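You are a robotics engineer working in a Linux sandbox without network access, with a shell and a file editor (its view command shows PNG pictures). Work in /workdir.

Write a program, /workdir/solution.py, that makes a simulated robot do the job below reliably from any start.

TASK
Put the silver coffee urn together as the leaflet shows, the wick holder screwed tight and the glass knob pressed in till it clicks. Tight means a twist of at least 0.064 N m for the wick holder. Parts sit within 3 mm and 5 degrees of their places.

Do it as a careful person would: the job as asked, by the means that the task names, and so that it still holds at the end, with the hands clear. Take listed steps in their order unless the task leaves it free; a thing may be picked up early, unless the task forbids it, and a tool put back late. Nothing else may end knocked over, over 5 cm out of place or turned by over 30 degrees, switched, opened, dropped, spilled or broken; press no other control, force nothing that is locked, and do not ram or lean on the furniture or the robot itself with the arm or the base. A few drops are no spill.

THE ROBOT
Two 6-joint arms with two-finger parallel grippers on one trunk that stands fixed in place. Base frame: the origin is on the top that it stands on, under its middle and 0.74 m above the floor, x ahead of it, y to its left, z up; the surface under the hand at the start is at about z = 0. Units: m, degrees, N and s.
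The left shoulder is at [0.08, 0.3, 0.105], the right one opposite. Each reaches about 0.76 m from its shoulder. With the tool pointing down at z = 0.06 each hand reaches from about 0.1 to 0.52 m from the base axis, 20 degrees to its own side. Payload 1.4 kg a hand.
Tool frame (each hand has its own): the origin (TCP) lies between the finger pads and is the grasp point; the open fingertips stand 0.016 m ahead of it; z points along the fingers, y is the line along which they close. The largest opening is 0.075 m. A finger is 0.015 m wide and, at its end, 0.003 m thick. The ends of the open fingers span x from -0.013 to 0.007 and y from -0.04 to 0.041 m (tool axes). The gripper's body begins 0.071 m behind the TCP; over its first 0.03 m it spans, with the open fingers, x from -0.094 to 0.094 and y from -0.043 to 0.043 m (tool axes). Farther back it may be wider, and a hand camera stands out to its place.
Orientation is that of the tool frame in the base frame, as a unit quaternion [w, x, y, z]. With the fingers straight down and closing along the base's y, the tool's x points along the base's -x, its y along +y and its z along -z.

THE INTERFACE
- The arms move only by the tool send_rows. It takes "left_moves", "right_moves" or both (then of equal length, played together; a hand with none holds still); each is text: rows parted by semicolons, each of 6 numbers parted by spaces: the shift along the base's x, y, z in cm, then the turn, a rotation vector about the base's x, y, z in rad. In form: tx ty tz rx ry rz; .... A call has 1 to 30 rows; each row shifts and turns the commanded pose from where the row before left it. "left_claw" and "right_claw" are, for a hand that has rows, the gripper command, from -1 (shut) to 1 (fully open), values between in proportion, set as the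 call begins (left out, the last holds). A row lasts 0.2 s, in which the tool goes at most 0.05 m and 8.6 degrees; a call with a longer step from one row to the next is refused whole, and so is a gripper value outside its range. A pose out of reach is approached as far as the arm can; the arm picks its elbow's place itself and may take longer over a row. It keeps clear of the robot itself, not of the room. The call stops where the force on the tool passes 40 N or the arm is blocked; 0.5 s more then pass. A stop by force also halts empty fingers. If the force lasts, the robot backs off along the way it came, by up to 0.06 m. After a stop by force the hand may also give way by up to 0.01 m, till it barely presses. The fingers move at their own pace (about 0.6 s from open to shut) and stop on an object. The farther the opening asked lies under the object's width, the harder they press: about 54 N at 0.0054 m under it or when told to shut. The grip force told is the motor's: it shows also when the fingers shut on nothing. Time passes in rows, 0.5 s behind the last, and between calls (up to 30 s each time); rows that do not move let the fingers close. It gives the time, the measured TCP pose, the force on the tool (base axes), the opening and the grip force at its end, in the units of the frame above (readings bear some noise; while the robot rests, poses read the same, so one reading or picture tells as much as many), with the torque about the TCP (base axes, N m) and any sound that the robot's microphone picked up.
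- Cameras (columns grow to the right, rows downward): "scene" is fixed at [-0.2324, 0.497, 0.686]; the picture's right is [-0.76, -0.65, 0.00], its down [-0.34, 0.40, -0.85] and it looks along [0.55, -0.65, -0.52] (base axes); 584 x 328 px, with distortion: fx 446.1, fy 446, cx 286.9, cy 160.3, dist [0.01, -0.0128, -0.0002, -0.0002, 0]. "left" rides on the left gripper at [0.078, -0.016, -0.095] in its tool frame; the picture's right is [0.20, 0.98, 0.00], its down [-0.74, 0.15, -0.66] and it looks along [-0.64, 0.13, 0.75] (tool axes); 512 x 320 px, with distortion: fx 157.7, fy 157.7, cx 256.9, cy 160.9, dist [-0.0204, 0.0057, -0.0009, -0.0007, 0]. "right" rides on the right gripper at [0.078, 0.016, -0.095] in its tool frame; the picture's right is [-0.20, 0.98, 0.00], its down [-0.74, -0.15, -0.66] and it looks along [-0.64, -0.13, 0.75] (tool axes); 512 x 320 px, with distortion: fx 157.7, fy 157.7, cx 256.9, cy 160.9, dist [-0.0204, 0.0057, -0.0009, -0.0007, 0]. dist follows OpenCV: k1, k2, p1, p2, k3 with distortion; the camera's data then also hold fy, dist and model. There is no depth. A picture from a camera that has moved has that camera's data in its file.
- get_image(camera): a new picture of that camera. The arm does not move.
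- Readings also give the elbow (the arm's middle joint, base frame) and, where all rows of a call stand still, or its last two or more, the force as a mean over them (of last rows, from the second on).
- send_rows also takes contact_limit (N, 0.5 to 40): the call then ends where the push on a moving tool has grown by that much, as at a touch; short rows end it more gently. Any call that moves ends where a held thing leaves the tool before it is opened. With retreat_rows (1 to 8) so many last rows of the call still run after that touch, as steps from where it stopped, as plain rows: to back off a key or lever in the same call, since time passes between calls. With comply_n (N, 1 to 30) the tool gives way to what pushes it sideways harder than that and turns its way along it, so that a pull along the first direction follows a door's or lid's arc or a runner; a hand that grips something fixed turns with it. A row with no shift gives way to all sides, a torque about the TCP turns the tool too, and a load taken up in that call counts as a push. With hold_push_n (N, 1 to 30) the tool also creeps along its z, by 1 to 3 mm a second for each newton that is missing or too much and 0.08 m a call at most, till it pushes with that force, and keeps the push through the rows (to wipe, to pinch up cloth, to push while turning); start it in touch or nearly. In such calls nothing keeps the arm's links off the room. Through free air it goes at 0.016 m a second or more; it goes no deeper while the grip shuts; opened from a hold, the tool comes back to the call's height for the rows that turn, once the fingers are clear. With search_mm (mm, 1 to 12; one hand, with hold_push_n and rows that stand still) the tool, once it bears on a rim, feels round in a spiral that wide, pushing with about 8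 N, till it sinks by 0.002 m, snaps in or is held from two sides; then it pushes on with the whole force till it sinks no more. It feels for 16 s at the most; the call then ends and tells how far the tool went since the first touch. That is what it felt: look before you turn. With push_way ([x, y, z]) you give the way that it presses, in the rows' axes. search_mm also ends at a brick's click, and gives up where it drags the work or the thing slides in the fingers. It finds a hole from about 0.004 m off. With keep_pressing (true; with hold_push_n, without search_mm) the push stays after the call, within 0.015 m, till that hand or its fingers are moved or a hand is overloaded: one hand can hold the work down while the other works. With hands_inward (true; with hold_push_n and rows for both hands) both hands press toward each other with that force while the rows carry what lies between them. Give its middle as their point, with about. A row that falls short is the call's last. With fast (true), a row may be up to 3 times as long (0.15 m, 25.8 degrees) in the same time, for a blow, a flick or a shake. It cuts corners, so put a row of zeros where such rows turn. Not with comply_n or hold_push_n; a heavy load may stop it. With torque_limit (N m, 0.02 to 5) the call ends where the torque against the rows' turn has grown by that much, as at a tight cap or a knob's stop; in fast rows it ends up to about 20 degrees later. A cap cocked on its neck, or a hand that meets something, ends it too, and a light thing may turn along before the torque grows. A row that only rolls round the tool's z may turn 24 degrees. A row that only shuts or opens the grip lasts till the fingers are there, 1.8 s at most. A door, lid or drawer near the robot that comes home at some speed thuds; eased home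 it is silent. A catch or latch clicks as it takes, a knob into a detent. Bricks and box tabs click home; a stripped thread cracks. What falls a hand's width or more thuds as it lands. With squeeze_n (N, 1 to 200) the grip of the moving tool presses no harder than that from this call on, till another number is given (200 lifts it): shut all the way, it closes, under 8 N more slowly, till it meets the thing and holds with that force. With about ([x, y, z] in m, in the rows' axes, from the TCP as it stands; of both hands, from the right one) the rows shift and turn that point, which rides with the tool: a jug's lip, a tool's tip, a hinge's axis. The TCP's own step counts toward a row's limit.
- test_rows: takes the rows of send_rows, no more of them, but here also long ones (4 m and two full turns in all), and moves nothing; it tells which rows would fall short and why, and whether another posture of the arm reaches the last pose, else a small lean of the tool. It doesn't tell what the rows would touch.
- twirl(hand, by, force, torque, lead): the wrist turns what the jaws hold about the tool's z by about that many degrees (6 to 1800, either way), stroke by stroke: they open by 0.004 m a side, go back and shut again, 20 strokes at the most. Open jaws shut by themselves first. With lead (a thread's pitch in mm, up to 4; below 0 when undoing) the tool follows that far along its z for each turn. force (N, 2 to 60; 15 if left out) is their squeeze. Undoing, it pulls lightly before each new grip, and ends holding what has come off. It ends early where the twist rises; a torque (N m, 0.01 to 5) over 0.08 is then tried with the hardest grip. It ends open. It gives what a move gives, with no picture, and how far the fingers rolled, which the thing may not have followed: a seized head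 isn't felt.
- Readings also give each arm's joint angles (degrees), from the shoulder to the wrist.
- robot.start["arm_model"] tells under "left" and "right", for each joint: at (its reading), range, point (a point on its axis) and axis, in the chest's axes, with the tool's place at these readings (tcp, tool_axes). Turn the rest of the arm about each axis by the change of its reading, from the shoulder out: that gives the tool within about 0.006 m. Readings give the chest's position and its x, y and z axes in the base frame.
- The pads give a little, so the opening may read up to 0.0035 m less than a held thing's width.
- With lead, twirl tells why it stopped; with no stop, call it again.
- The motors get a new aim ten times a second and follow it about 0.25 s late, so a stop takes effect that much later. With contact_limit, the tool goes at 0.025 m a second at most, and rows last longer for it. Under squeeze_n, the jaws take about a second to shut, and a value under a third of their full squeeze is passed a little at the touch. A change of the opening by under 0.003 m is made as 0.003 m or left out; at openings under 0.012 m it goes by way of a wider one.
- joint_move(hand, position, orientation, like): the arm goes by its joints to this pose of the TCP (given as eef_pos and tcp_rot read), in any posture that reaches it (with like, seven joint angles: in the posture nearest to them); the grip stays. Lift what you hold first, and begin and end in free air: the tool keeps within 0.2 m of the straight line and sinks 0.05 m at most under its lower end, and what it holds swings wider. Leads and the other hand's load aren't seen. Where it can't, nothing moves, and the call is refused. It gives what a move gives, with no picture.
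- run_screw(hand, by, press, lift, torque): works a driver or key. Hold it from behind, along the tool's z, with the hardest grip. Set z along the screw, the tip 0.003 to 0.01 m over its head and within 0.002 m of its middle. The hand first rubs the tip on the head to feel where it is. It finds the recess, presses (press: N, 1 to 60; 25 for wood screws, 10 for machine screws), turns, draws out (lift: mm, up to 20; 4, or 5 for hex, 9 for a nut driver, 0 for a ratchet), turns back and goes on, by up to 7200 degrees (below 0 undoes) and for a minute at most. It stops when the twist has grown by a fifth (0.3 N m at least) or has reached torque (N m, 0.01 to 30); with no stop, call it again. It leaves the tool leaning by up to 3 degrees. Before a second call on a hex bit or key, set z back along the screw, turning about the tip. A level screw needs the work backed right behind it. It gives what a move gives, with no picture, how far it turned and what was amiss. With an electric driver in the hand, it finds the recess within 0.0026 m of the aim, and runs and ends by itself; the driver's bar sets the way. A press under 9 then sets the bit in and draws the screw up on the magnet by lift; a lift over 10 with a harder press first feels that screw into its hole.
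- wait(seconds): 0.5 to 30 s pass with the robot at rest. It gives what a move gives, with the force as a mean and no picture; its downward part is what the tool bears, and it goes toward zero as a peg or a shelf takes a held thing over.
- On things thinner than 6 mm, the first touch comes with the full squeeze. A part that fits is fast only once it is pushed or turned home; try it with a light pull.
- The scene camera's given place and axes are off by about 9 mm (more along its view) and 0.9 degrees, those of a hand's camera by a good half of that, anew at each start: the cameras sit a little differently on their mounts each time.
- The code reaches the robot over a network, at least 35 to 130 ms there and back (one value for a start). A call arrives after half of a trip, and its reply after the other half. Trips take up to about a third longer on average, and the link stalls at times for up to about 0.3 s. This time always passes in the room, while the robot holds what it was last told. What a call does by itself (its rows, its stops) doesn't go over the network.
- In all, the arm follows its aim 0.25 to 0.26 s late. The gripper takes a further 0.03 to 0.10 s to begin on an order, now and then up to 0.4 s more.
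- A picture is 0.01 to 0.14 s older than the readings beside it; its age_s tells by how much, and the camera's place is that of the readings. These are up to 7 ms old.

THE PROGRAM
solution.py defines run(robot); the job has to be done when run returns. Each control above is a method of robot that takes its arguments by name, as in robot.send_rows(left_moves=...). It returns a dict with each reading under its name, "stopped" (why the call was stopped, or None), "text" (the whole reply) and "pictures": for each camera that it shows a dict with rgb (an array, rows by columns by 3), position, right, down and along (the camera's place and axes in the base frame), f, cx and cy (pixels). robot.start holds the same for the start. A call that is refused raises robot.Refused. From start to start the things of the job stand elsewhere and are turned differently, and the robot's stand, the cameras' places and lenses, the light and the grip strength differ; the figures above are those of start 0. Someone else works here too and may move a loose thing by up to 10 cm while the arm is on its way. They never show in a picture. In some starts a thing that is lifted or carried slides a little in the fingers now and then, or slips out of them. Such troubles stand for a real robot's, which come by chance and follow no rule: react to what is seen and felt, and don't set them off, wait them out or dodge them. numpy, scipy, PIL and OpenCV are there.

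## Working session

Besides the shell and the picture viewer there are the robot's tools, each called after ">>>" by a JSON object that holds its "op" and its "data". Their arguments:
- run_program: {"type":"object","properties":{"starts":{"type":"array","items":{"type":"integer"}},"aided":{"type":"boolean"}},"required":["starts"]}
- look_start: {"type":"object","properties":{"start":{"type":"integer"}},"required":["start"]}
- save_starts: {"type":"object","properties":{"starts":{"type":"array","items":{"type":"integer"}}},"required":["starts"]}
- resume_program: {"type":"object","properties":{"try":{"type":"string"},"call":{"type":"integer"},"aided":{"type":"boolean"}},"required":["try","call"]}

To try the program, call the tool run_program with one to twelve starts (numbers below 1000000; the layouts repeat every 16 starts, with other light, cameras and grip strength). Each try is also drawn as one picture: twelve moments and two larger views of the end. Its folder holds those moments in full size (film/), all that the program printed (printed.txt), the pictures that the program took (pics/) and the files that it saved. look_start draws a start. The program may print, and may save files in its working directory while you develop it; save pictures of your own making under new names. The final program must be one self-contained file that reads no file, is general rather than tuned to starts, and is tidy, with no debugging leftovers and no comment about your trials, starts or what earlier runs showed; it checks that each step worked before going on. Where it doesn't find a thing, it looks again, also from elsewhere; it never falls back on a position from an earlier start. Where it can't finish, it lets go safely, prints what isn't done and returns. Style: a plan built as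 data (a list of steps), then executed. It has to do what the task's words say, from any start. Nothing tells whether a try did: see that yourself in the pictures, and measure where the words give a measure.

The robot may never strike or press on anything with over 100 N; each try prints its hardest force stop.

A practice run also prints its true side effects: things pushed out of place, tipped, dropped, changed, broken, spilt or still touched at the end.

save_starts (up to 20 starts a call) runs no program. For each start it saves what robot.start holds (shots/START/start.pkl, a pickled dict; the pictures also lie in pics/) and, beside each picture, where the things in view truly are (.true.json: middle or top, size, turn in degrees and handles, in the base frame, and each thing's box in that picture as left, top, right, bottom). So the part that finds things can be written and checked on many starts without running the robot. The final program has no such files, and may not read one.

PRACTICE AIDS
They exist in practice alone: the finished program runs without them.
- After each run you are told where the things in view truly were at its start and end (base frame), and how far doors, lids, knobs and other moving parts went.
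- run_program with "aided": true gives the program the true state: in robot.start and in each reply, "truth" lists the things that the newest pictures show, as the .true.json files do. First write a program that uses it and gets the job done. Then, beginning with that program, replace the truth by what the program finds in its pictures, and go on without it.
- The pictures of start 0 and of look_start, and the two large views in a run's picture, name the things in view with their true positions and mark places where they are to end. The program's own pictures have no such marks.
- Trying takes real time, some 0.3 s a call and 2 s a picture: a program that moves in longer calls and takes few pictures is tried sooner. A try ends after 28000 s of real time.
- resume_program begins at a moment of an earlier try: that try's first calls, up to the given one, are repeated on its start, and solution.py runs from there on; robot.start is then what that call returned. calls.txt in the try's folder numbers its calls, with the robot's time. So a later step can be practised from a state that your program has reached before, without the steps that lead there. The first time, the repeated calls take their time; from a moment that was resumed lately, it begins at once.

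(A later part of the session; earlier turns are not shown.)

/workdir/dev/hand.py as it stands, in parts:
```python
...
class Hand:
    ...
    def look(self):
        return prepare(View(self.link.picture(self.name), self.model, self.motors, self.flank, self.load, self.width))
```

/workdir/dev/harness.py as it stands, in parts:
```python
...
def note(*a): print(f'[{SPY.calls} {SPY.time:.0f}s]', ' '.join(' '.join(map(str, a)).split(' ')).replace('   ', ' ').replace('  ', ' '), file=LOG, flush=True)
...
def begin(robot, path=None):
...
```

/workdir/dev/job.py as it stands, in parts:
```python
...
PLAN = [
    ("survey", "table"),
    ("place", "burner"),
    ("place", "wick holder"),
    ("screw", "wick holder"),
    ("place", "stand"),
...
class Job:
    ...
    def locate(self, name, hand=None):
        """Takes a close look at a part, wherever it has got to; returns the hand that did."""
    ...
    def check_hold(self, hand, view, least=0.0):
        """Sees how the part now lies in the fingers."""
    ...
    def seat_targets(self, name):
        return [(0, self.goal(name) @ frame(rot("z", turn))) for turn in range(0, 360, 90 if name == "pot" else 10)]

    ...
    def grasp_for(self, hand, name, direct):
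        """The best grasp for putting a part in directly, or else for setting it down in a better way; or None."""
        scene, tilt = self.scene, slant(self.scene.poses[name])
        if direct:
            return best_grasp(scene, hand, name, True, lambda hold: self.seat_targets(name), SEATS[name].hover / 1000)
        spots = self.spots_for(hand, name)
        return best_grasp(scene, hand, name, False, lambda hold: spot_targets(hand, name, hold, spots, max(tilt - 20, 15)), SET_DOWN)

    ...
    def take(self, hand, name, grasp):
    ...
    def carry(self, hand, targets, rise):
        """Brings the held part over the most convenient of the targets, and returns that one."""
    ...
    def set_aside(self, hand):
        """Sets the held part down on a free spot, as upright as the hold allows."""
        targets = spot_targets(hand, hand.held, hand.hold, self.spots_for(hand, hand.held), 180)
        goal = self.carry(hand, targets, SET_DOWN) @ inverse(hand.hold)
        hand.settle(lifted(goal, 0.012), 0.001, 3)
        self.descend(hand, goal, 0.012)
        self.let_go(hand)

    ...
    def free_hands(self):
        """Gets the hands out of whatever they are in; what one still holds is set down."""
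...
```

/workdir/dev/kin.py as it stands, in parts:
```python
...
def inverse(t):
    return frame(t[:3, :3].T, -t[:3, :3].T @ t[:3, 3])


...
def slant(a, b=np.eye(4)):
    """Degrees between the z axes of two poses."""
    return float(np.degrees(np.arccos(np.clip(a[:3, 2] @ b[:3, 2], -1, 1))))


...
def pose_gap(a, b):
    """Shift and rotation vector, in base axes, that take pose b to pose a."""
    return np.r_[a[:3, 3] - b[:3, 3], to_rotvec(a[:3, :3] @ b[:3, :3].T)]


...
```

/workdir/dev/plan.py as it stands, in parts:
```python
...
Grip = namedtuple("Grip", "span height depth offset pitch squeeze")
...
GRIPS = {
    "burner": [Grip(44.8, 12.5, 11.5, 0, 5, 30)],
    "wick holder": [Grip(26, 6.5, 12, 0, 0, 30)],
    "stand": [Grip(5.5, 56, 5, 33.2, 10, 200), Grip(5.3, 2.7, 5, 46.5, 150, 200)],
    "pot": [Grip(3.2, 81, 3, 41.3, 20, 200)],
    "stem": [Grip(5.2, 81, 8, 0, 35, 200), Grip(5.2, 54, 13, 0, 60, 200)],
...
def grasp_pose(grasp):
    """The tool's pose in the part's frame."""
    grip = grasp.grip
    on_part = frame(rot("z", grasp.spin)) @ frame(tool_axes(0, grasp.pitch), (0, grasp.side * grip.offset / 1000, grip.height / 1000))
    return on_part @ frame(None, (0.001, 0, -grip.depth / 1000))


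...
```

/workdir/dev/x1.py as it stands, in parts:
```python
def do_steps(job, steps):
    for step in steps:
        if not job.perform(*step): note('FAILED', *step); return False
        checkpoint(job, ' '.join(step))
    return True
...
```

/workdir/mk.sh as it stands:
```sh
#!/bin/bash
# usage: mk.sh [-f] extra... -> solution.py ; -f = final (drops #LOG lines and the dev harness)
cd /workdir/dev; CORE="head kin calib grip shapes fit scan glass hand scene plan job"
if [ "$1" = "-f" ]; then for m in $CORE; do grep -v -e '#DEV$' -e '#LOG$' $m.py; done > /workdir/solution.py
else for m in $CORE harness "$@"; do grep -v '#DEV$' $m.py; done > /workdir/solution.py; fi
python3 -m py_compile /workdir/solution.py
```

View /workdir/v/a.png

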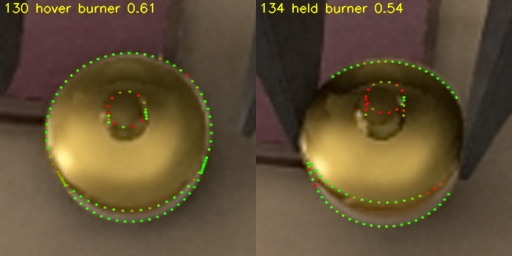

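```bash
cd /workdir; cat > dev/x9.py <<'E'
def run(robot):
    job, _ = begin(robot)
    try:
        do_steps(job, PLAN[:1])
        kinds = [(12.5, 30), (12.5, 200), (12.5, 15), (10, 30)]
        k0 = int(robot.start['pictures']['left']['rgb'].sum()) % 2
        for k in range(k0, k0 + 8):
            h, s = kinds[k % 4]
            GRIPS['burner'] = [Grip(44.8, h, 11.5, 0, 5, s)]
            try:
                job.free_hands()
                hand = job.locate('burner'); tilt = slant(job.scene.poses['burner'])
                grasp = job.grasp_for(hand, 'burner', h > 12) or job.grasp_for(hand, 'burner', False)
                planned = inverse(grasp_pose(grasp))
                job.take(hand, 'burner', grasp); w = hand.width
                a = pose_gap(hand.hold, planned)
                job.carry(hand, job.seat_targets('burner'), 0.025)
                job.check_hold(hand, hand.look()); job.check_hold(hand, hand.look())
                b = pose_gap(hand.hold, planned)
                note('TRIAL', h, s, 'tilt %.0f' % tilt, grasp.pitch, w, hand.width, a[:3] * 1000, np.degrees(a[4]).round(), b[:3] * 1000, np.degrees(b[4]).round())
                job.set_aside(hand)
            except Trouble as t: note('TRIAL', h, s, t)
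    except Exception: note(traceback.format_exc()[-1200:])
E
./mk.sh x9
```

```text
(no output)
```

>>> {"op": "run_program", "data": {"starts": [135,151,167,183,133]}}

```text
start 135: the program ran to its end; ended at 0 s after 0 calls; force stops 0; side effects: none; picture: runs/028_start135/film.png
truly, at the start (base frame, m): urn plinth middle [0.318, 0.09, 0.007], turned -166.0 degrees; spirit burner middle [0.189, 0.207, 0.02], turned 107.0 degrees; urn stand middle [0.255, 0.373, 0.039], turned -90.0 degrees; urn pot middle [0.36, 0.336, 0.052], turned -180.0 degrees; pump stem middle [0.36, -0.165, 0.053], turned 26.0 degrees; coffee basket middle [0.239, -0.052, 0.024], turned 159.0 degrees; spreader plate middle [0.204, -0.159, 0.015], turned -54.0 degrees; urn lid middle [0.343, -0.07, 0.025], turned 88.0 degrees; wick holder middle [0.358, 0.228, 0.019], turned -98.0 degrees; glass knob middle [0.296, -0.21, 0.022], turned 28.0 degrees; pot board middle [0.305, 0.315, 0.004], turned -90.0 degrees; folded t-shirt middle [0.565, -0.36, 0.031], turned 91.0 degrees; folded t-shirt middle [0.555, -0.364, 0.01], turned 89.0 degrees; basket board middle [0.305, -0.145, 0.004], turned -90.0 degrees; sailboat t-shirt middle [0.296, -0.497, 0.032], its own corners (two of the hem, then the upper outer ends) [[0.3, -0.576, 0.001], [0.292, -0.504, 0.001], [0.394, -0.448, 0.001], [0.219, -0.552, 0.001]], the middle of its top edge [0.318, -0.413, 0.005], 21% lying open; napkin holder middle [0.558, 0.47, 0.011], turned -90.0 degrees
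truly, at the end (base frame, m): urn plinth middle [0.318, 0.09, 0.007], turned -166.0 degrees; spirit burner middle [0.189, 0.207, 0.02], turned 107.0 degrees; urn stand middle [0.255, 0.373, 0.039], turned -90.0 degrees; urn pot middle [0.36, 0.336, 0.052], turned -180.0 degrees; pump stem middle [0.36, -0.165, 0.053], turned 26.0 degrees; coffee basket middle [0.239, -0.052, 0.024], turned 159.0 degrees; spreader plate middle [0.204, -0.159, 0.015], turned -54.0 degrees; urn lid middle [0.343, -0.07, 0.025], turned 88.0 degrees; wick holder middle [0.358, 0.228, 0.019], turned -98.0 degrees; glass knob middle [0.296, -0.21, 0.022], turned 28.0 degrees; pot board middle [0.305, 0.315, 0.004], turned -90.0 degrees; folded t-shirt middle [0.565, -0.36, 0.031], turned 91.0 degrees; folded t-shirt middle [0.555, -0.364, 0.01], turned 89.0 degrees; basket board middle [0.305, -0.145, 0.004], turned -90.0 degrees; sailboat t-shirt middle [0.296, -0.497, 0.032], its own corners (two of the hem, then the upper outer ends) [[0.3, -0.576, 0.001], [0.292, -0.504, 0.001], [0.394, -0.448, 0.001], [0.219, -0.552, 0.001]], the middle of its top edge [0.318, -0.413, 0.005], 21% lying open; napkin holder middle [0.558, 0.47, 0.011], turned -90.0 degrees

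start 151: the program ran to its end; ended at 0 s after 0 calls; force stops 0; side effects: none; picture: runs/028_start151/film.png
truly, at the start (base frame, m): urn plinth middle [0.318, 0.09, 0.007], turned -166.0 degrees; spirit burner middle [0.189, 0.207, 0.02], turned 107.0 degrees; urn stand middle [0.255, 0.373, 0.039], turned -90.0 degrees; urn pot middle [0.36, 0.336, 0.052], turned -180.0 degrees; pump stem middle [0.36, -0.165, 0.053], turned 26.0 degrees; coffee basket middle [0.239, -0.052, 0.024], turned 159.0 degrees; spreader plate middle [0.204, -0.159, 0.015], turned -54.0 degrees; urn lid middle [0.343, -0.07, 0.025], turned 88.0 degrees; wick holder middle [0.358, 0.228, 0.019], turned -98.0 degrees; pot board middle [0.305, 0.315, 0.004], turned -90.0 degrees; folded t-shirt middle [0.565, -0.36, 0.031], turned 91.0 degrees; folded t-shirt middle [0.555, -0.364, 0.01], turned 89.0 degrees; basket board middle [0.305, -0.145, 0.004], turned -90.0 degrees; sailboat t-shirt middle [0.296, -0.497, 0.032], its own corners (two of the hem, then the upper outer ends) [[0.3, -0.576, 0.001], [0.292, -0.504, 0.001], [0.394, -0.448, 0.001], [0.219, -0.552, 0.001]], the middle of its top edge [0.318, -0.413, 0.005], 21% lying open; napkin holder middle [0.558, 0.47, 0.011], turned -90.0 degrees; urn leaflet middle [0.567, 0.052, 0.133], turned -90.0 degrees
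truly, at the end (base frame, m): urn plinth middle [0.318, 0.09, 0.007], turned -166.0 degrees; spirit burner middle [0.189, 0.207, 0.02], turned 107.0 degrees; urn stand middle [0.255, 0.373, 0.039], turned -90.0 degrees; urn pot middle [0.36, 0.336, 0.052], turned -180.0 degrees; pump stem middle [0.36, -0.165, 0.053], turned 26.0 degrees; coffee basket middle [0.239, -0.052, 0.024], turned 159.0 degrees; spreader plate middle [0.204, -0.159, 0.015], turned -54.0 degrees; urn lid middle [0.343, -0.07, 0.025], turned 88.0 degrees; wick holder middle [0.358, 0.228, 0.019], turned -98.0 degrees; pot board middle [0.305, 0.315, 0.004], turned -90.0 degrees; folded t-shirt middle [0.565, -0.36, 0.031], turned 91.0 degrees; folded t-shirt middle [0.555, -0.364, 0.01], turned 89.0 degrees; basket board middle [0.305, -0.145, 0.004], turned -90.0 degrees; sailboat t-shirt middle [0.296, -0.497, 0.032], its own corners (two of the hem, then the upper outer ends) [[0.3, -0.576, 0.001], [0.292, -0.504, 0.001], [0.394, -0.448, 0.001], [0.219, -0.552, 0.001]], the middle of its top edge [0.318, -0.413, 0.005], 21% lying open; napkin holder middle [0.558, 0.47, 0.011], turned -90.0 degrees; urn leaflet middle [0.567, 0.052, 0.133], turned -90.0 degrees

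start 167: the program ran to its end; ended at 0 s after 0 calls; force stops 0; side effects: none; picture: runs/028_start167/film.png
truly, at the start (base frame, m): urn plinth middle [0.318, 0.09, 0.007], turned -166.0 degrees; spirit burner middle [0.189, 0.207, 0.02], turned 107.0 degrees; urn stand middle [0.255, 0.373, 0.039], turned -90.0 degrees; urn pot middle [0.36, 0.336, 0.052], turned -180.0 degrees; pump stem middle [0.36, -0.165, 0.053], turned 26.0 degrees; coffee basket middle [0.239, -0.052, 0.024], turned 159.0 degrees; spreader plate middle [0.204, -0.159, 0.015], turned -54.0 degrees; urn lid middle [0.343, -0.07, 0.025], turned 88.0 degrees; wick holder middle [0.358, 0.228, 0.019], turned -98.0 degrees; glass knob middle [0.296, -0.21, 0.022], turned 28.0 degrees; pot board middle [0.305, 0.315, 0.004], turned -90.0 degrees; folded t-shirt middle [0.565, -0.36, 0.031], turned 91.0 degrees; folded t-shirt middle [0.555, -0.364, 0.01], turned 89.0 degrees; basket board middle [0.305, -0.145, 0.004], turned -90.0 degrees; sailboat t-shirt middle [0.296, -0.497, 0.032], its own corners (two of the hem, then the upper outer ends) [[0.3, -0.576, 0.001], [0.292, -0.504, 0.001], [0.394, -0.448, 0.001], [0.219, -0.552, 0.001]], the middle of its top edge [0.318, -0.413, 0.005], 21% lying open; napkin holder middle [0.558, 0.47, 0.011], turned -90.0 degrees
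truly, at the end (base frame, m): urn plinth middle [0.318, 0.09, 0.007], turned -166.0 degrees; spirit burner middle [0.189, 0.207, 0.02], turned 107.0 degrees; urn stand middle [0.255, 0.373, 0.039], turned -90.0 degrees; urn pot middle [0.36, 0.336, 0.052], turned -180.0 degrees; pump stem middle [0.36, -0.165, 0.053], turned 26.0 degrees; coffee basket middle [0.239, -0.052, 0.024], turned 159.0 degrees; spreader plate middle [0.204, -0.159, 0.015], turned -54.0 degrees; urn lid middle [0.343, -0.07, 0.025], turned 88.0 degrees; wick holder middle [0.358, 0.228, 0.019], turned -98.0 degrees; glass knob middle [0.296, -0.21, 0.022], turned 28.0 degrees; pot board middle [0.305, 0.315, 0.004], turned -90.0 degrees; folded t-shirt middle [0.565, -0.36, 0.031], turned 91.0 degrees; folded t-shirt middle [0.555, -0.364, 0.01], turned 89.0 degrees; basket board middle [0.305, -0.145, 0.004], turned -90.0 degrees; sailboat t-shirt middle [0.296, -0.497, 0.032], its own corners (two of the hem, then the upper outer ends) [[0.3, -0.576, 0.001], [0.292, -0.504, 0.001], [0.394, -0.448, 0.001], [0.219, -0.552, 0.001]], the middle of its top edge [0.318, -0.413, 0.005], 21% lying open; napkin holder middle [0.558, 0.47, 0.011], turned -90.0 degrees

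start 183: the program ran to its end; ended at 0 s after 0 calls; force stops 0; side effects: none; picture: runs/028_start183/film.png
truly, at the start (base frame, m): urn plinth middle [0.318, 0.09, 0.007], turned -166.0 degrees; spirit burner middle [0.189, 0.207, 0.02], turned 107.0 degrees; urn stand middle [0.255, 0.373, 0.039], turned -90.0 degrees; urn pot middle [0.36, 0.336, 0.052], turned -180.0 degrees; pump stem middle [0.36, -0.165, 0.053], turned 26.0 degrees; coffee basket middle [0.239, -0.052, 0.024], turned 159.0 degrees; spreader plate middle [0.204, -0.159, 0.015], turned -54.0 degrees; urn lid middle [0.343, -0.07, 0.025], turned 88.0 degrees; wick holder middle [0.358, 0.228, 0.019], turned -98.0 degrees; glass knob middle [0.296, -0.21, 0.022], turned 28.0 degrees; pot board middle [0.305, 0.315, 0.004], turned -90.0 degrees; folded t-shirt middle [0.565, -0.36, 0.031], turned 91.0 degrees; folded t-shirt middle [0.555, -0.364, 0.01], turned 89.0 degrees; basket board middle [0.305, -0.145, 0.004], turned -90.0 degrees; sailboat t-shirt middle [0.296, -0.497, 0.032], its own corners (two of the hem, then the upper outer ends) [[0.3, -0.576, 0.001], [0.292, -0.504, 0.001], [0.394, -0.448, 0.001], [0.219, -0.552, 0.001]], the middle of its top edge [0.318, -0.413, 0.005], 21% lying open; napkin holder middle [0.558, 0.47, 0.011], turned -90.0 degrees
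truly, at the end (base frame, m): urn plinth middle [0.318, 0.09, 0.007], turned -166.0 degrees; spirit burner middle [0.189, 0.207, 0.02], turned 107.0 degrees; urn stand middle [0.255, 0.373, 0.039], turned -90.0 degrees; urn pot middle [0.36, 0.336, 0.052], turned -180.0 degrees; pump stem middle [0.36, -0.165, 0.053], turned 26.0 degrees; coffee basket middle [0.239, -0.052, 0.024], turned 159.0 degrees; spreader plate middle [0.204, -0.159, 0.015], turned -54.0 degrees; urn lid middle [0.343, -0.07, 0.025], turned 88.0 degrees; wick holder middle [0.358, 0.228, 0.019], turned -98.0 degrees; glass knob middle [0.296, -0.21, 0.022], turned 28.0 degrees; pot board middle [0.305, 0.315, 0.004], turned -90.0 degrees; folded t-shirt middle [0.565, -0.36, 0.031], turned 91.0 degrees; folded t-shirt middle [0.555, -0.364, 0.01], turned 89.0 degrees; basket board middle [0.305, -0.145, 0.004], turned -90.0 degrees; sailboat t-shirt middle [0.296, -0.497, 0.032], its own corners (two of the hem, then the upper outer ends) [[0.3, -0.576, 0.001], [0.292, -0.504, 0.001], [0.394, -0.448, 0.001], [0.219, -0.552, 0.001]], the middle of its top edge [0.318, -0.413, 0.005], 21% lying open; napkin holder middle [0.558, 0.47, 0.011], turned -90.0 degrees

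start 133: the program ran to its end; ended at 0 s after 0 calls; force stops 0; side effects: none; picture: runs/028_start133/film.png
truly, at the start (base frame, m): urn plinth middle [0.238, 0.077, 0.007], turned 38.0 degrees; spirit burner middle [0.188, 0.22, 0.022], turned 54.0 degrees; urn stand middle [0.201, 0.385, 0.039], turned 110.0 degrees; urn pot middle [0.35, 0.338, 0.052], turned -178.0 degrees; pump stem middle [0.376, -0.194, 0.053], turned -76.0 degrees; coffee basket middle [0.243, -0.078, 0.024], turned -91.0 degrees; spreader plate middle [0.192, -0.164, 0.014], turned -123.0 degrees; urn lid middle [0.353, -0.094, 0.025], turned -91.0 degrees; wick holder middle [0.374, 0.236, 0.019], turned -31.0 degrees; glass knob middle [0.297, -0.217, 0.022], turned 38.0 degrees; pot board middle [0.296, 0.314, 0.004], turned -88.0 degrees; folded t-shirt middle [0.565, -0.36, 0.031], turned 91.0 degrees; basket board middle [0.302, -0.154, 0.004], turned -91.0 degrees; folded t-shirt middle [0.555, -0.364, 0.01], turned 89.0 degrees; sailboat t-shirt middle [0.296, -0.497, 0.032], its own corners (two of the hem, then the upper outer ends) [[0.3, -0.576, 0.001], [0.292, -0.504, 0.001], [0.394, -0.448, 0.001], [0.219, -0.552, 0.001]], the middle of its top edge [0.318, -0.413, 0.005], 21% lying open; napkin holder middle [0.558, 0.47, 0.011], turned -90.0 degrees
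truly, at the end (base frame, m): urn plinth middle [0.238, 0.077, 0.007], turned 38.0 degrees; spirit burner middle [0.188, 0.22, 0.022], turned 54.0 degrees; urn stand middle [0.201, 0.385, 0.039], turned 110.0 degrees; urn pot middle [0.35, 0.338, 0.052], turned -178.0 degrees; pump stem middle [0.376, -0.194, 0.053], turned -76.0 degrees; coffee basket middle [0.243, -0.078, 0.024], turned -91.0 degrees; spreader plate middle [0.192, -0.164, 0.014], turned -123.0 degrees; urn lid middle [0.353, -0.094, 0.025], turned -91.0 degrees; wick holder middle [0.374, 0.236, 0.019], turned -31.0 degrees; glass knob middle [0.297, -0.217, 0.022], turned 38.0 degrees; pot board middle [0.296, 0.314, 0.004], turned -88.0 degrees; folded t-shirt middle [0.565, -0.36, 0.031], turned 91.0 degrees; basket board middle [0.302, -0.154, 0.004], turned -91.0 degrees; folded t-shirt middle [0.555, -0.364, 0.01], turned 89.0 degrees; sailboat t-shirt middle [0.296, -0.497, 0.032], its own corners (two of the hem, then the upper outer ends) [[0.3, -0.576, 0.001], [0.292, -0.504, 0.001], [0.394, -0.448, 0.001], [0.219, -0.552, 0.001]], the middle of its top edge [0.318, -0.413, 0.005], 21% lying open; napkin holder middle [0.558, 0.47, 0.011], turned -90.0 degrees
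```

```bash
cd /workdir; ls runs | tail -8; cat runs/028_start135/log.txt | head -30 | cut -c1-220; cat runs/028_start135/printed.txt | head -20 | cut -c1-220; cat mk.sh
```

```text
027_start121
027_start124
027_start127
028_start133
028_start135
028_start151
028_start167
028_start183
[0 0s] Traceback (most recent call last):
 File "solution.py", line 2061, in run
 do_steps(job, PLAN[:1])
 ^^^^^^^^
NameError: name 'do_steps' is not defined

#!/bin/bash
# usage: mk.sh [-f] extra... -> solution.py ; -f = final (drops #LOG lines and the dev harness)
cd /workdir/dev; CORE="head kin calib grip shapes fit scan glass hand scene plan job"
if [ "$1" = "-f" ]; then for m in $CORE; do grep -v -e '#DEV$' -e '#LOG$' $m.py; done > /workdir/solution.py
else for m in $CORE harness "$@"; do grep -v '#DEV$' $m.py; done > /workdir/solution.py; fi
python3 -m py_compile /workdir/solution.py
```

```bash
cd /workdir; cat dev/x9.py; echo ------; cat dev/x1.py; wc -l dev/*.py
```

```text
def run(robot):
    job, _ = begin(robot)
    try:
        do_steps(job, PLAN[:1])
        kinds = [(12.5, 30), (12.5, 200), (12.5, 15), (10, 30)]
        k0 = int(robot.start['pictures']['left']['rgb'].sum()) % 2
        for k in range(k0, k0 + 8):
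            h, s = kinds[k % 4]
            GRIPS['burner'] = [Grip(44.8, h, 11.5, 0, 5, s)]
            try:
                job.free_hands()
                hand = job.locate('burner'); tilt = slant(job.scene.poses['burner'])
                grasp = job.grasp_for(hand, 'burner', h > 12) or job.grasp_for(hand, 'burner', False)
                planned = inverse(grasp_pose(grasp))
                job.take(hand, 'burner', grasp); w = hand.width
                a = pose_gap(hand.hold, planned)
                job.carry(hand, job.seat_targets('burner'), 0.025)
                job.check_hold(hand, hand.look()); job.check_hold(hand, hand.look())
                b = pose_gap(hand.hold, planned)
                note('TRIAL', h, s, 'tilt %.0f' % tilt, grasp.pitch, w, hand.width, a[:3] * 1000, np.degrees(a[4]).round(), b[:3] * 1000, np.degrees(b[4]).round())
                job.set_aside(hand)
            except Trouble as t: note('TRIAL', h, s, t)
    except Exception: note(traceback.format_exc()[-1200:])
------
def do_steps(job, steps):
    for step in steps:
        if not job.perform(*step): note('FAILED', *step); return False
        checkpoint(job, ' '.join(step))
    return True
def run(robot):
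    job, _ = begin(robot)
    try: note('DONE' if do_steps(job, PLAN) else job.give_up([]))
    except Exception: note(traceback.format_exc()[-1200:])
   232 dev/atlas.py
   168 dev/calib.py
    24 dev/e1.py
    30 dev/e2.py
    28 dev/e3.py
    21 dev/e4.py
    18 dev/e5.py
    45 dev/explore_base.py
   108 dev/fit.py
    74 dev/glass.py
    21 dev/grip.py
   213 dev/hand.py
    89 dev/hand0.py
    85 dev/harness.py
    13 dev/head.py
   594 dev/job.py
   231 dev/job0.py
   157 dev/kin.py
   198 dev/plan.py
    86 dev/scan.py
   201 dev/scene.py
   151 dev/shapes.py
     9 dev/x1.py
    16 dev/x2.py
    17 dev/x3.py
    12 dev/x4.py
    23 dev/x5.py
    43 dev/x6.py
    21 dev/x7.py
    16 dev/x8.py
    23 dev/x9.py
  2967 total
```

```bash
cd /workdir; ./mk.sh x1 x9 && echo ok; cat dev/harness.py | cut -c1-200
```

```text
ok
from job import *  #DEV
import pickle, os, sys, time, traceback
np.set_printoptions(precision=1, suppress=True, linewidth=200, legacy='1.25')
LOG = open('log.txt', 'w'); os.makedirs('ov', exist_ok=True)
TRUE = {'plinth':'urn plinth','burner':'spirit burner','wick holder':'wick holder','stand':'urn stand','pot':'urn pot','stem':'pump stem','basket':'coffee basket','spreader':'spreader plate','lid':'ur
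class Spy:
    def __init__(s, robot, calls=0):
        s.robot, s.start, s.Refused, s.calls = robot, robot.start, robot.Refused, calls; s.truth = {}; s.time = 0; s.see(robot.start)
    def see(s, r):
        s.time = r.get('time_s', s.time)
        for t in r.get('truth', None) or []: s.truth[t['name']] = dict(t, call=s.calls)
        return r
    def __getattr__(s, k):
        f = getattr(s.robot, k)
        def call(**kw):
            r = f(**kw); s.calls += 1; return s.see(r)
        return call
SPY = None; FITS = []
def note(*a): print(f'[{SPY.calls} {SPY.time:.0f}s]', ' '.join(' '.join(map(str, a)).split(' ')).replace('   ', ' ').replace('  ', ' '), file=LOG, flush=True)
USUAL = {'stopped','text','time_s','pictures','truth','chest position','chest axes'}
def note_call(hand, options):
    r = hand.link.reading; n = hand.name
    extra = {k: v for k, v in r.items() if k not in USUAL and not k.startswith(('left_', 'right_')) and 'allow a turn' not in k}
    extra = {k: v for k, v in extra.items() if not k.startswith(('stopped in', 'stops so far'))}
    if extra or r['stopped'] or 'leant' in r['text']: note('  !!', r['stopped'], extra, 'LEANT' * ('leant' in r['text']))
    print(SPY.calls, n, 'rows', options[n + '_moves'].count(';') + 1, {k: v for k, v in options.items() if 'moves' not in k}, 'tcp', hand.tool[:3, 3] * 1000, 'lag', hand.lag[:3] * 1000, 'F', r[n + '_f
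    with open('calls.pkl', 'ab') as f: pickle.dump(dict(call=SPY.calls, hand=n, aim=hand.aim, motors=hand.motors, wrench=np.r_[r[n + '_force'], r[n + '_ft_torque']], stopped=r['stopped'], held=hand.he
CALLS = open('moves.txt', 'w')
def note_gap(hand, goal):
    r = hand.link.reading; n = hand.name
    note('   gap', pose_gap(hand.tool, goal)[:3] * 1000, 'lag', hand.lag[:3] * 1000, 'F', r[n + '_force'], 'T', r[n + '_ft_torque'], 'w', r[n + '_grip_width'])
def peek(*names):
    if SPY.truth: SPY.get_image(camera='scene'); note('      ', *[truth_of(n) for n in names])
def weigh(hand):
    hand.glide(hand.tool); q = hand.joints
    unit_ = (gravity_torques(hand.name, q, (1, hand.load[1])) - gravity_torques(hand.name, q, NO_LOAD)) / STIFFNESS
    lag = hand.motors - hand.aim
    return round(float(unit_ @ lag / (unit_ @ unit_)), 3), np.round(lag, 2).tolist(), np.round(unit_, 1).tolist()
def truth_of(name):
    t = SPY.truth.get(TRUE[name])
    return '' if not t else f"true@{t['call']} {np.array(t['centre']) * 1000} yaw {t['yaw']} tilt {t['tilt']}"
def overlay(v, shape, pose, eye, text, size=256):
    c = apply(inverse(eye) @ pose, shape.middle); p = v.pixels(c); h = max(30, 1.3 * np.hypot(shape.radius, shape.height / 2) * v.focal[0] / max(c[2], .03)); s = size / (2 * h)
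    A = np.array([[-s, 0, size / 2 + s * p[0]], [0, -s, size / 2 + s * p[1]]])
    im = cv2.warpAffine((255 * (v.rgb / 255.)**.8).astype(np.uint8), A, (size, size), flags=cv2.INTER_CUBIC)
    P, T, w = outline(shape, pose, v, eye)
    if len(P):
        m = match_edges(v, inverse(eye) @ pose, P, T, 0.8)[2]
        for q, mm in zip(v.pixels(apply(inverse(eye) @ pose, P)) @ A[:, :2].T + A[:, 2], m): cv2.circle(im, tuple(np.int32(q * 8)), 6, (int(255 * (1 - mm)), int(255 * min(1, mm * 1.5)), 0), -1, cv2.LI
    cv2.putText(im, text, (3, 12), 0, 0.42, (255, 255, 0), 1, cv2.LINE_AA)
    return im
def slim(v): return {k: x for k, x in vars(v).items() if k not in ('tensor', 'clues', 'usable', 'hidden', 'arm')} | dict(hand=v.arm.name)
def note_fit(job, tag, name, fit, views, before):
    held = tag == 'held'; g = pose_gap(fit.pose, before)
    note(tag, name, 'score %.2f' % fit.score, (fit.merits / (fit.sizes + 10) * 100).round(), 'at', fit.pose[:3, 3] * 1000, 'tilt %.1f' % slant(fit.pose), 'moved', g[:3] * 1000, np.degrees(g[3:]), '' i
    k = len(FITS); FITS.append(k)
    for i, v in enumerate(views):
        cv2.imwrite(f'ov/{SPY.calls:04d}_{k:03d}_{i}.jpg', overlay(v, SHAPES[name], fit.pose, v.arm.mount if held else v.pose, f'{SPY.calls} {tag} {name} {fit.score:.2f}')[..., ::-1])
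    with open('fits.pkl', 'ab') as f: pickle.dump(dict(call=SPY.calls, tag=tag, name=name, pose=fit.pose, before=before, views=[slim(v) for v in views], poses=dict(job.scene.poses), truth=dict(SPY.tru
        held={h.name: (h.held, h.hold) for h in job.hands}), f)
def note_knob(job, views, pose, score, lead):
    if SPY.truth: SPY.get_image(camera='scene')
    note('KNOB tilt %.0f bearing %.0f score %.3f lead %.3f' % (slant(pose), np.degrees(np.arctan2(pose[1, 2], pose[0, 2])), score, lead), middle_of('knob', pose) * 1000, 'dist', np.array([np.linalg.no
    with open('fits.pkl', 'ab') as f: pickle.dump(dict(call=SPY.calls, tag='study', name='knob', pose=pose, before=job.scene.poses['knob'], views=[slim(v) for v in views], poses=dict(job.scene.poses),
def note_survey(job, views):
    for n, p in job.scene.poses.items(): note(' ', n, middle_of(n, p) * 1000, 'tilt %.1f' % slant(p), truth_of(n))
    pickle.dump(dict(views=[slim(v) for v in views], arms={h.name: vars(h.model) for h in job.hands}, poses=job.scene.poses, table=job.scene.table, truth=dict(SPY.truth)), open('survey.pkl', 'wb'))
def note_seat(job, name, base, gap, tilt):
    if np.linalg.norm(gap) < 0.03: note('SEAT', name, gap * 1000, 'tilt %.1f' % tilt, truth_of(name), '|', truth_of(base))
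def checkpoint(job, tag, **extra):
    state = dict(calls=SPY.calls, extra=extra, scene=vars(job.scene), job={k: v for k, v in vars(job).items() if k not in ('link', 'scene', 'hands', 'busy')}, busy=job.busy.name, sounds=job.link.sound
                 hands={h.name: ({k: v for k, v in vars(h).items() if k not in ('link', 'model', 'grip')}, vars(h.model), h.grip and tuple(h.grip)) for h in job.hands}, truth=SPY.truth)
    try: pickle.dump(state, open(f'ck_{SPY.calls}.pkl', 'wb')); note('CHECKPOINT', tag)
    except Exception as e: note('no checkpoint', e)
def begin(robot, path=None):
    global SPY
    SPY = Spy(robot)
    if not path: return Job(SPY), {}
    state = pickle.load(open(path, 'rb')); SPY.calls = state['calls']; SPY.truth = state['truth']
    job = Job.__new__(Job); job.link = Link.__new__(Link); job.link.robot, job.link.reading = SPY, robot.start; job.link.hands = {}; job.link.sounds = ''
    job.scene = Scene(); vars(job.scene).update(state['scene']); vars(job).update(state['job'])
    for n, (h, m, g) in state['hands'].items():
        hand = job.link.hands[n] = Hand.__new__(Hand); vars(hand).update(h); hand.grip = g and Grip(*g); hand.link = job.link; hand.model = ArmModel.__new__(ArmModel); vars(hand.model).update(m)
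    job.hands = list(job.link.hands.values()); job.busy = job.link.hands[state['busy']]; job.link.sounds = state['sounds']
    return job, state['extra']
```

>>> {"op": "run_program", "data": {"starts": [135,151,167,133], "aided": true}}

```text
start 135: the program ran to its end; ended at 612 s after 564 calls; force stops 0; side effects: none; picture: runs/029_start135/film.png
truly, at the start (base frame, m): urn plinth middle [0.318, 0.09, 0.007], turned -166.0 degrees; spirit burner middle [0.189, 0.207, 0.02], turned 107.0 degrees; urn stand middle [0.255, 0.373, 0.039], turned -90.0 degrees; urn pot middle [0.36, 0.336, 0.052], turned -180.0 degrees; pump stem middle [0.36, -0.165, 0.053], turned 26.0 degrees; coffee basket middle [0.239, -0.052, 0.024], turned 159.0 degrees; spreader plate middle [0.204, -0.159, 0.015], turned -54.0 degrees; urn lid middle [0.343, -0.07, 0.025], turned 88.0 degrees; wick holder middle [0.358, 0.228, 0.019], turned -98.0 degrees; glass knob middle [0.296, -0.21, 0.022], turned 28.0 degrees; pot board middle [0.305, 0.315, 0.004], turned -90.0 degrees; folded t-shirt middle [0.565, -0.36, 0.031], turned 91.0 degrees; folded t-shirt middle [0.555, -0.364, 0.01], turned 89.0 degrees; basket board middle [0.305, -0.145, 0.004], turned -90.0 degrees; sailboat t-shirt middle [0.296, -0.497, 0.032], its own corners (two of the hem, then the upper outer ends) [[0.3, -0.576, 0.001], [0.292, -0.504, 0.001], [0.394, -0.448, 0.001], [0.219, -0.552, 0.001]], the middle of its top edge [0.318, -0.413, 0.005], 21% lying open; napkin holder middle [0.558, 0.47, 0.011], turned -90.0 degrees
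truly, at the end (base frame, m): urn plinth middle [0.318, 0.09, 0.007], turned -166.0 degrees; spirit burner middle [0.287, -0.132, 0.023], turned 52.0 degrees; urn stand middle [0.255, 0.373, 0.039], turned -90.0 degrees; urn pot middle [0.36, 0.336, 0.052], turned -180.0 degrees; pump stem middle [0.36, -0.165, 0.053], turned 26.0 degrees; coffee basket middle [0.239, -0.052, 0.024], turned 159.0 degrees; spreader plate middle [0.204, -0.159, 0.015], turned -54.0 degrees; urn lid middle [0.343, -0.07, 0.025], turned 88.0 degrees; wick holder middle [0.358, 0.228, 0.019], turned -98.0 degrees; glass knob middle [0.296, -0.21, 0.022], turned 28.0 degrees; basket board middle [0.305, -0.145, 0.004], turned -90.0 degrees; pot board middle [0.305, 0.315, 0.004], turned -90.0 degrees; urn leaflet middle [0.567, 0.052, 0.133], turned -90.0 degrees; red napkin middle [0.315, 0.664, 0.022], its own corners [[0.302, 0.645, 0.001], [0.382, 0.598, 0.009], [0.361, 0.674, 0.041], [0.213, 0.762, 0.001]], 22% lying open; folded t-shirt middle [0.565, -0.36, 0.031], turned 91.0 degrees; folded t-shirt middle [0.555, -0.364, 0.01], turned 89.0 degrees

start 151: the program ran to its end; ended at 660 s after 645 calls; force stops 0; side effects: none; picture: runs/029_start151/film.png
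truly, at the start (base frame, m): urn plinth middle [0.318, 0.09, 0.007], turned -166.0 degrees; spirit burner middle [0.189, 0.207, 0.02], turned 107.0 degrees; urn stand middle [0.255, 0.373, 0.039], turned -90.0 degrees; urn pot middle [0.36, 0.336, 0.052], turned -180.0 degrees; pump stem middle [0.36, -0.165, 0.053], turned 26.0 degrees; coffee basket middle [0.239, -0.052, 0.024], turned 159.0 degrees; spreader plate middle [0.204, -0.159, 0.015], turned -54.0 degrees; urn lid middle [0.343, -0.07, 0.025], turned 88.0 degrees; wick holder middle [0.358, 0.228, 0.019], turned -98.0 degrees; pot board middle [0.305, 0.315, 0.004], turned -90.0 degrees; folded t-shirt middle [0.565, -0.36, 0.031], turned 91.0 degrees; folded t-shirt middle [0.555, -0.364, 0.01], turned 89.0 degrees; basket board middle [0.305, -0.145, 0.004], turned -90.0 degrees; sailboat t-shirt middle [0.296, -0.497, 0.032], its own corners (two of the hem, then the upper outer ends) [[0.3, -0.576, 0.001], [0.292, -0.504, 0.001], [0.394, -0.448, 0.001], [0.219, -0.552, 0.001]], the middle of its top edge [0.318, -0.413, 0.005], 21% lying open; napkin holder middle [0.558, 0.47, 0.011], turned -90.0 degrees; urn leaflet middle [0.567, 0.052, 0.133], turned -90.0 degrees
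truly, at the end (base frame, m): urn plinth middle [0.318, 0.09, 0.007], turned -166.0 degrees; spirit burner middle [0.288, -0.132, 0.023], turned 35.0 degrees; urn stand middle [0.255, 0.373, 0.039], turned -90.0 degrees; urn pot middle [0.36, 0.336, 0.052], turned -180.0 degrees; pump stem middle [0.36, -0.165, 0.053], turned 26.0 degrees; coffee basket middle [0.239, -0.052, 0.024], turned 159.0 degrees; spreader plate middle [0.204, -0.159, 0.015], turned -54.0 degrees; urn lid middle [0.343, -0.07, 0.025], turned 88.0 degrees; wick holder middle [0.358, 0.228, 0.019], turned -98.0 degrees; glass knob middle [0.296, -0.21, 0.022], turned 28.0 degrees; basket board middle [0.305, -0.145, 0.004], turned -90.0 degrees; pot board middle [0.305, 0.315, 0.004], turned -90.0 degrees; urn leaflet middle [0.567, 0.052, 0.133], turned -90.0 degrees; red napkin middle [0.315, 0.664, 0.022], its own corners [[0.302, 0.645, 0.001], [0.382, 0.598, 0.009], [0.361, 0.674, 0.041], [0.213, 0.762, 0.001]], 22% lying open; folded t-shirt middle [0.565, -0.36, 0.031], turned 91.0 degrees; folded t-shirt middle [0.555, -0.364, 0.01], turned 89.0 degrees

start 167: the program ran to its end; ended at 577 s after 580 calls; force stops 0; side effects: none; picture: runs/029_start167/film.png
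truly, at the start (base frame, m): urn plinth middle [0.318, 0.09, 0.007], turned -166.0 degrees; spirit burner middle [0.189, 0.207, 0.02], turned 107.0 degrees; urn stand middle [0.255, 0.373, 0.039], turned -90.0 degrees; urn pot middle [0.36, 0.336, 0.052], turned -180.0 degrees; pump stem middle [0.36, -0.165, 0.053], turned 26.0 degrees; coffee basket middle [0.239, -0.052, 0.024], turned 159.0 degrees; spreader plate middle [0.204, -0.159, 0.015], turned -54.0 degrees; urn lid middle [0.343, -0.07, 0.025], turned 88.0 degrees; wick holder middle [0.358, 0.228, 0.019], turned -98.0 degrees; glass knob middle [0.296, -0.21, 0.022], turned 28.0 degrees; pot board middle [0.305, 0.315, 0.004], turned -90.0 degrees; folded t-shirt middle [0.565, -0.36, 0.031], turned 91.0 degrees; folded t-shirt middle [0.555, -0.364, 0.01], turned 89.0 degrees; basket board middle [0.305, -0.145, 0.004], turned -90.0 degrees; sailboat t-shirt middle [0.296, -0.497, 0.032], its own corners (two of the hem, then the upper outer ends) [[0.3, -0.576, 0.001], [0.292, -0.504, 0.001], [0.394, -0.448, 0.001], [0.219, -0.552, 0.001]], the middle of its top edge [0.318, -0.413, 0.005], 21% lying open; napkin holder middle [0.558, 0.47, 0.011], turned -90.0 degrees
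truly, at the end (base frame, m): urn plinth middle [0.318, 0.09, 0.007], turned -166.0 degrees; spirit burner middle [0.287, -0.134, 0.023], turned 51.0 degrees; urn stand middle [0.255, 0.373, 0.039], turned -90.0 degrees; urn pot middle [0.36, 0.336, 0.052], turned -180.0 degrees; pump stem middle [0.36, -0.165, 0.053], turned 26.0 degrees; coffee basket middle [0.239, -0.052, 0.024], turned 159.0 degrees; spreader plate middle [0.204, -0.159, 0.015], turned -54.0 degrees; urn lid middle [0.343, -0.07, 0.025], turned 88.0 degrees; wick holder middle [0.358, 0.228, 0.019], turned -98.0 degrees; glass knob middle [0.296, -0.21, 0.022], turned 28.0 degrees; basket board middle [0.305, -0.145, 0.004], turned -90.0 degrees; pot board middle [0.305, 0.315, 0.004], turned -90.0 degrees; urn leaflet middle [0.567, 0.052, 0.133], turned -90.0 degrees; red napkin middle [0.315, 0.664, 0.022], its own corners [[0.302, 0.645, 0.001], [0.382, 0.598, 0.009], [0.361, 0.674, 0.041], [0.213, 0.762, 0.001]], 22% lying open; folded t-shirt middle [0.565, -0.36, 0.031], turned 91.0 degrees; folded t-shirt middle [0.555, -0.364, 0.01], turned 89.0 degrees

start 133: the program ran to its end; ended at 469 s after 877 calls; force stops 0; side effects: urn burner is still touched; picture: runs/029_start133/film.png
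truly, at the start (base frame, m): urn plinth middle [0.238, 0.077, 0.007], turned 38.0 degrees; spirit burner middle [0.188, 0.22, 0.022], turned 54.0 degrees; urn stand middle [0.201, 0.385, 0.039], turned 110.0 degrees; urn pot middle [0.35, 0.338, 0.052], turned -178.0 degrees; pump stem middle [0.376, -0.194, 0.053], turned -76.0 degrees; coffee basket middle [0.243, -0.078, 0.024], turned -91.0 degrees; spreader plate middle [0.192, -0.164, 0.014], turned -123.0 degrees; urn lid middle [0.353, -0.094, 0.025], turned -91.0 degrees; wick holder middle [0.374, 0.236, 0.019], turned -31.0 degrees; glass knob middle [0.297, -0.217, 0.022], turned 38.0 degrees; pot board middle [0.296, 0.314, 0.004], turned -88.0 degrees; folded t-shirt middle [0.565, -0.36, 0.031], turned 91.0 degrees; basket board middle [0.302, -0.154, 0.004], turned -91.0 degrees; folded t-shirt middle [0.555, -0.364, 0.01], turned 89.0 degrees; sailboat t-shirt middle [0.296, -0.497, 0.032], its own corners (two of the hem, then the upper outer ends) [[0.3, -0.576, 0.001], [0.292, -0.504, 0.001], [0.394, -0.448, 0.001], [0.219, -0.552, 0.001]], the middle of its top edge [0.318, -0.413, 0.005], 21% lying open; napkin holder middle [0.558, 0.47, 0.011], turned -90.0 degrees
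truly, at the end (base frame, m): urn plinth middle [0.238, 0.077, 0.007], turned 38.0 degrees; spirit burner middle [0.263, 0.352, 0.091], turned -3.0 degrees; urn stand middle [0.199, 0.384, 0.039], turned 108.0 degrees; urn pot middle [0.355, 0.337, 0.052], turned 171.0 degrees; pump stem middle [0.376, -0.194, 0.053], turned -76.0 degrees; coffee basket middle [0.243, -0.078, 0.024], turned -91.0 degrees; spreader plate middle [0.192, -0.164, 0.014], turned -123.0 degrees; urn lid middle [0.353, -0.094, 0.025], turned -91.0 degrees; wick holder middle [0.375, 0.235, 0.019], turned -31.0 degrees; glass knob middle [0.297, -0.217, 0.022], turned 38.0 degrees; pot board middle [0.298, 0.314, 0.004], turned -88.0 degrees; sailboat t-shirt middle [0.296, -0.497, 0.032], its own corners (two of the hem, then the upper outer ends) [[0.3, -0.576, 0.001], [0.292, -0.504, 0.001], [0.394, -0.448, 0.001], [0.219, -0.552, 0.001]], the middle of its top edge [0.318, -0.413, 0.005], 21% lying open; basket board middle [0.302, -0.154, 0.004], turned -91.0 degrees; red napkin middle [0.315, 0.664, 0.022], its own corners [[0.302, 0.645, 0.001], [0.382, 0.598, 0.009], [0.361, 0.674, 0.041], [0.213, 0.762, 0.001]], 22% lying open; napkin holder middle [0.558, 0.47, 0.011], turned -90.0 degrees; folded t-shirt middle [0.565, -0.36, 0.031], turned 91.0 degrees
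```

```bash
cd /workdir; for s in 135 151 167 133; do echo == $s; grep -E "TRIAL|Traceback|Error" runs/029_start$s/log.txt | cut -c1-200; done
```

```text
== 135
[115 137s] TRIAL 12.5 200 tilt 15 0 0.0424 0.0424 [-0.2 0.1 0.2] -1.0 [-0. -0.4 0.7] -0.0
[201 210s] TRIAL 12.5 15 tilt 1 5 0.043 0.043 [-1. -0.3 0.2] -1.0 [-1.3 -0.2 1.6] 1.0
[256 270s] TRIAL 10 30 tilt 1 5 0.0431 0.0431 [-0.8 -0.1 -0.1] -0.0 [-1.7 -0.2 2.4] 3.0
[314 334s] TRIAL 12.5 30 tilt 1 5 0.0426 0.0426 [-1.7 -0.2 0.6] -1.0 [-2.1 -0.3 2.1] 3.0
[367 394s] TRIAL 12.5 200 tilt 2 5 0.0421 0.0421 [-0.7 -0.1 0.6] -0.0 [-0.7 -0.1 2. ] 5.0
[424 454s] TRIAL 12.5 15 tilt 1 5 0.043 0.043 [-0.5 -0.2 0.3] -0.0 [-0.4 -0. 1.7] 6.0
[486 522s] TRIAL 10 30 tilt 1 5 0.0432 0.0432 [-0.4 -0.1 0.5] -1.0 [-1.2 -0.4 2.8] 3.0
[543 582s] TRIAL 12.5 30 tilt 1 5 0.0427 0.0427 [-0.9 -0.2 -0.1] -0.0 [-1.1 -0.3 1.4] 4.0
== 151
[116 147s] TRIAL 12.5 200 tilt 15 0 0.0422 0.0422 [-0.6 0.7 1.2] -1.0 [ 0.2 -0.1 1.1] -1.0
[205 229s] TRIAL 12.5 15 tilt 1 5 0.0431 0.0431 [-0.6 -0. -0.9] -1.0 [-1.3 0. 0.3] -2.0
[275 298s] TRIAL 10 30 tilt 1 5 0.0428 0.0428 [0. 0.1 0.6] -1.0 [-0.1 0.3 1. ] -1.0
[345 362s] TRIAL 12.5 30 tilt 2 5 0.0431 0.0431 [-0.1 0.1 -0.2] -0.0 [-0.2 0.1 -0. ] -0.0
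[415 428s] TRIAL 12.5 200 tilt 1 5 0.0422 0.0425 [-0.6 0. 0.9] -0.0 [-0.4 0.1 1.2] 0.0
[486 497s] TRIAL 12.5 15 tilt 1 5 0.0428 0.0428 [-0.4 0.1 1. ] -0.0 [-0.5 0.1 1.5] 0.0
[556 568s] TRIAL 10 30 tilt 1 5 0.0431 0.0431 [-1.6 -0. 0.9] -1.0 [-1.6 0.2 1.1] 0.0
[612 630s] TRIAL 12.5 30 tilt 1 5 0.0425 0.0425 [-0.8 0.2 1.1] -0.0 [-0.8 0.1 1.5] 1.0
== 167
[115 140s] TRIAL 12.5 200 tilt 14 0 0.0423 0.0423 [-1. -0.2 -0.3] -2.0 [-1.3 0.1 1.2] -2.0
[200 209s] TRIAL 12.5 15 tilt 1 5 0.0425 0.0425 [-1. 0.3 1.3] -1.0 [-1.7 0.2 1.9] -2.0
[267 270s] TRIAL 10 30 tilt 1 5 0.043 0.043 [-0.7 -0.1 0.7] 1.0 [-0.6 0.1 2.4] 7.0
[322 330s] TRIAL 12.5 30 tilt 1 5 0.0425 0.0425 [ 0.1 -0. 0.7] 0.0 [0.1 0.2 3. ] 6.0
[378 394s] TRIAL 12.5 200 tilt 1 5 0.0425 0.0425 [0.3 0.5 0.3] 1.0 [-0.7 0.1 0.8] 0.0
[445 455s] TRIAL 12.5 15 the right arm has stopped: stopped in row 2 (right hand): the held thing left the tool; the commanded pose is now the measured one
[479 491s] TRIAL 10 30 tilt 1 5 0.043 0.043 [ 0.2 -0.2 0.8] 0.0 [-0.9 0.2 1.5] -2.0
[547 549s] TRIAL 12.5 30 tilt 1 5 0.0425 0.0425 [-1.2 -0.1 0.9] -0.0 [-2.4 0.3 1.7] -2.0
== 133
[122 135s] TRIAL 12.5 30 tilt 21 0 0.0423 0.0423 [-0.1 0.3 0.6] -1.0 [-0.6 0.4 2. ] -1.0
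[368 204s] TRIAL 12.5 200 the fingers don't get to the burner
[417 250s] TRIAL 12.5 15 tilt 1 25 0.0428 0.0428 [-0.3 0.7 -0. ] 1.0 [-1.6 0.9 2.5] 2.0
[768 339s] TRIAL 10 30 the fingers don't get to the burner
[788 363s] TRIAL 12.5 30 the fingers don't get to the burner
[826 407s] TRIAL 12.5 200 the fingers don't get to the burner
[848 434s] TRIAL 12.5 15 the fingers don't get to the burner
[877 469s] TRIAL 10 30 the left hand can't set the burner down
```

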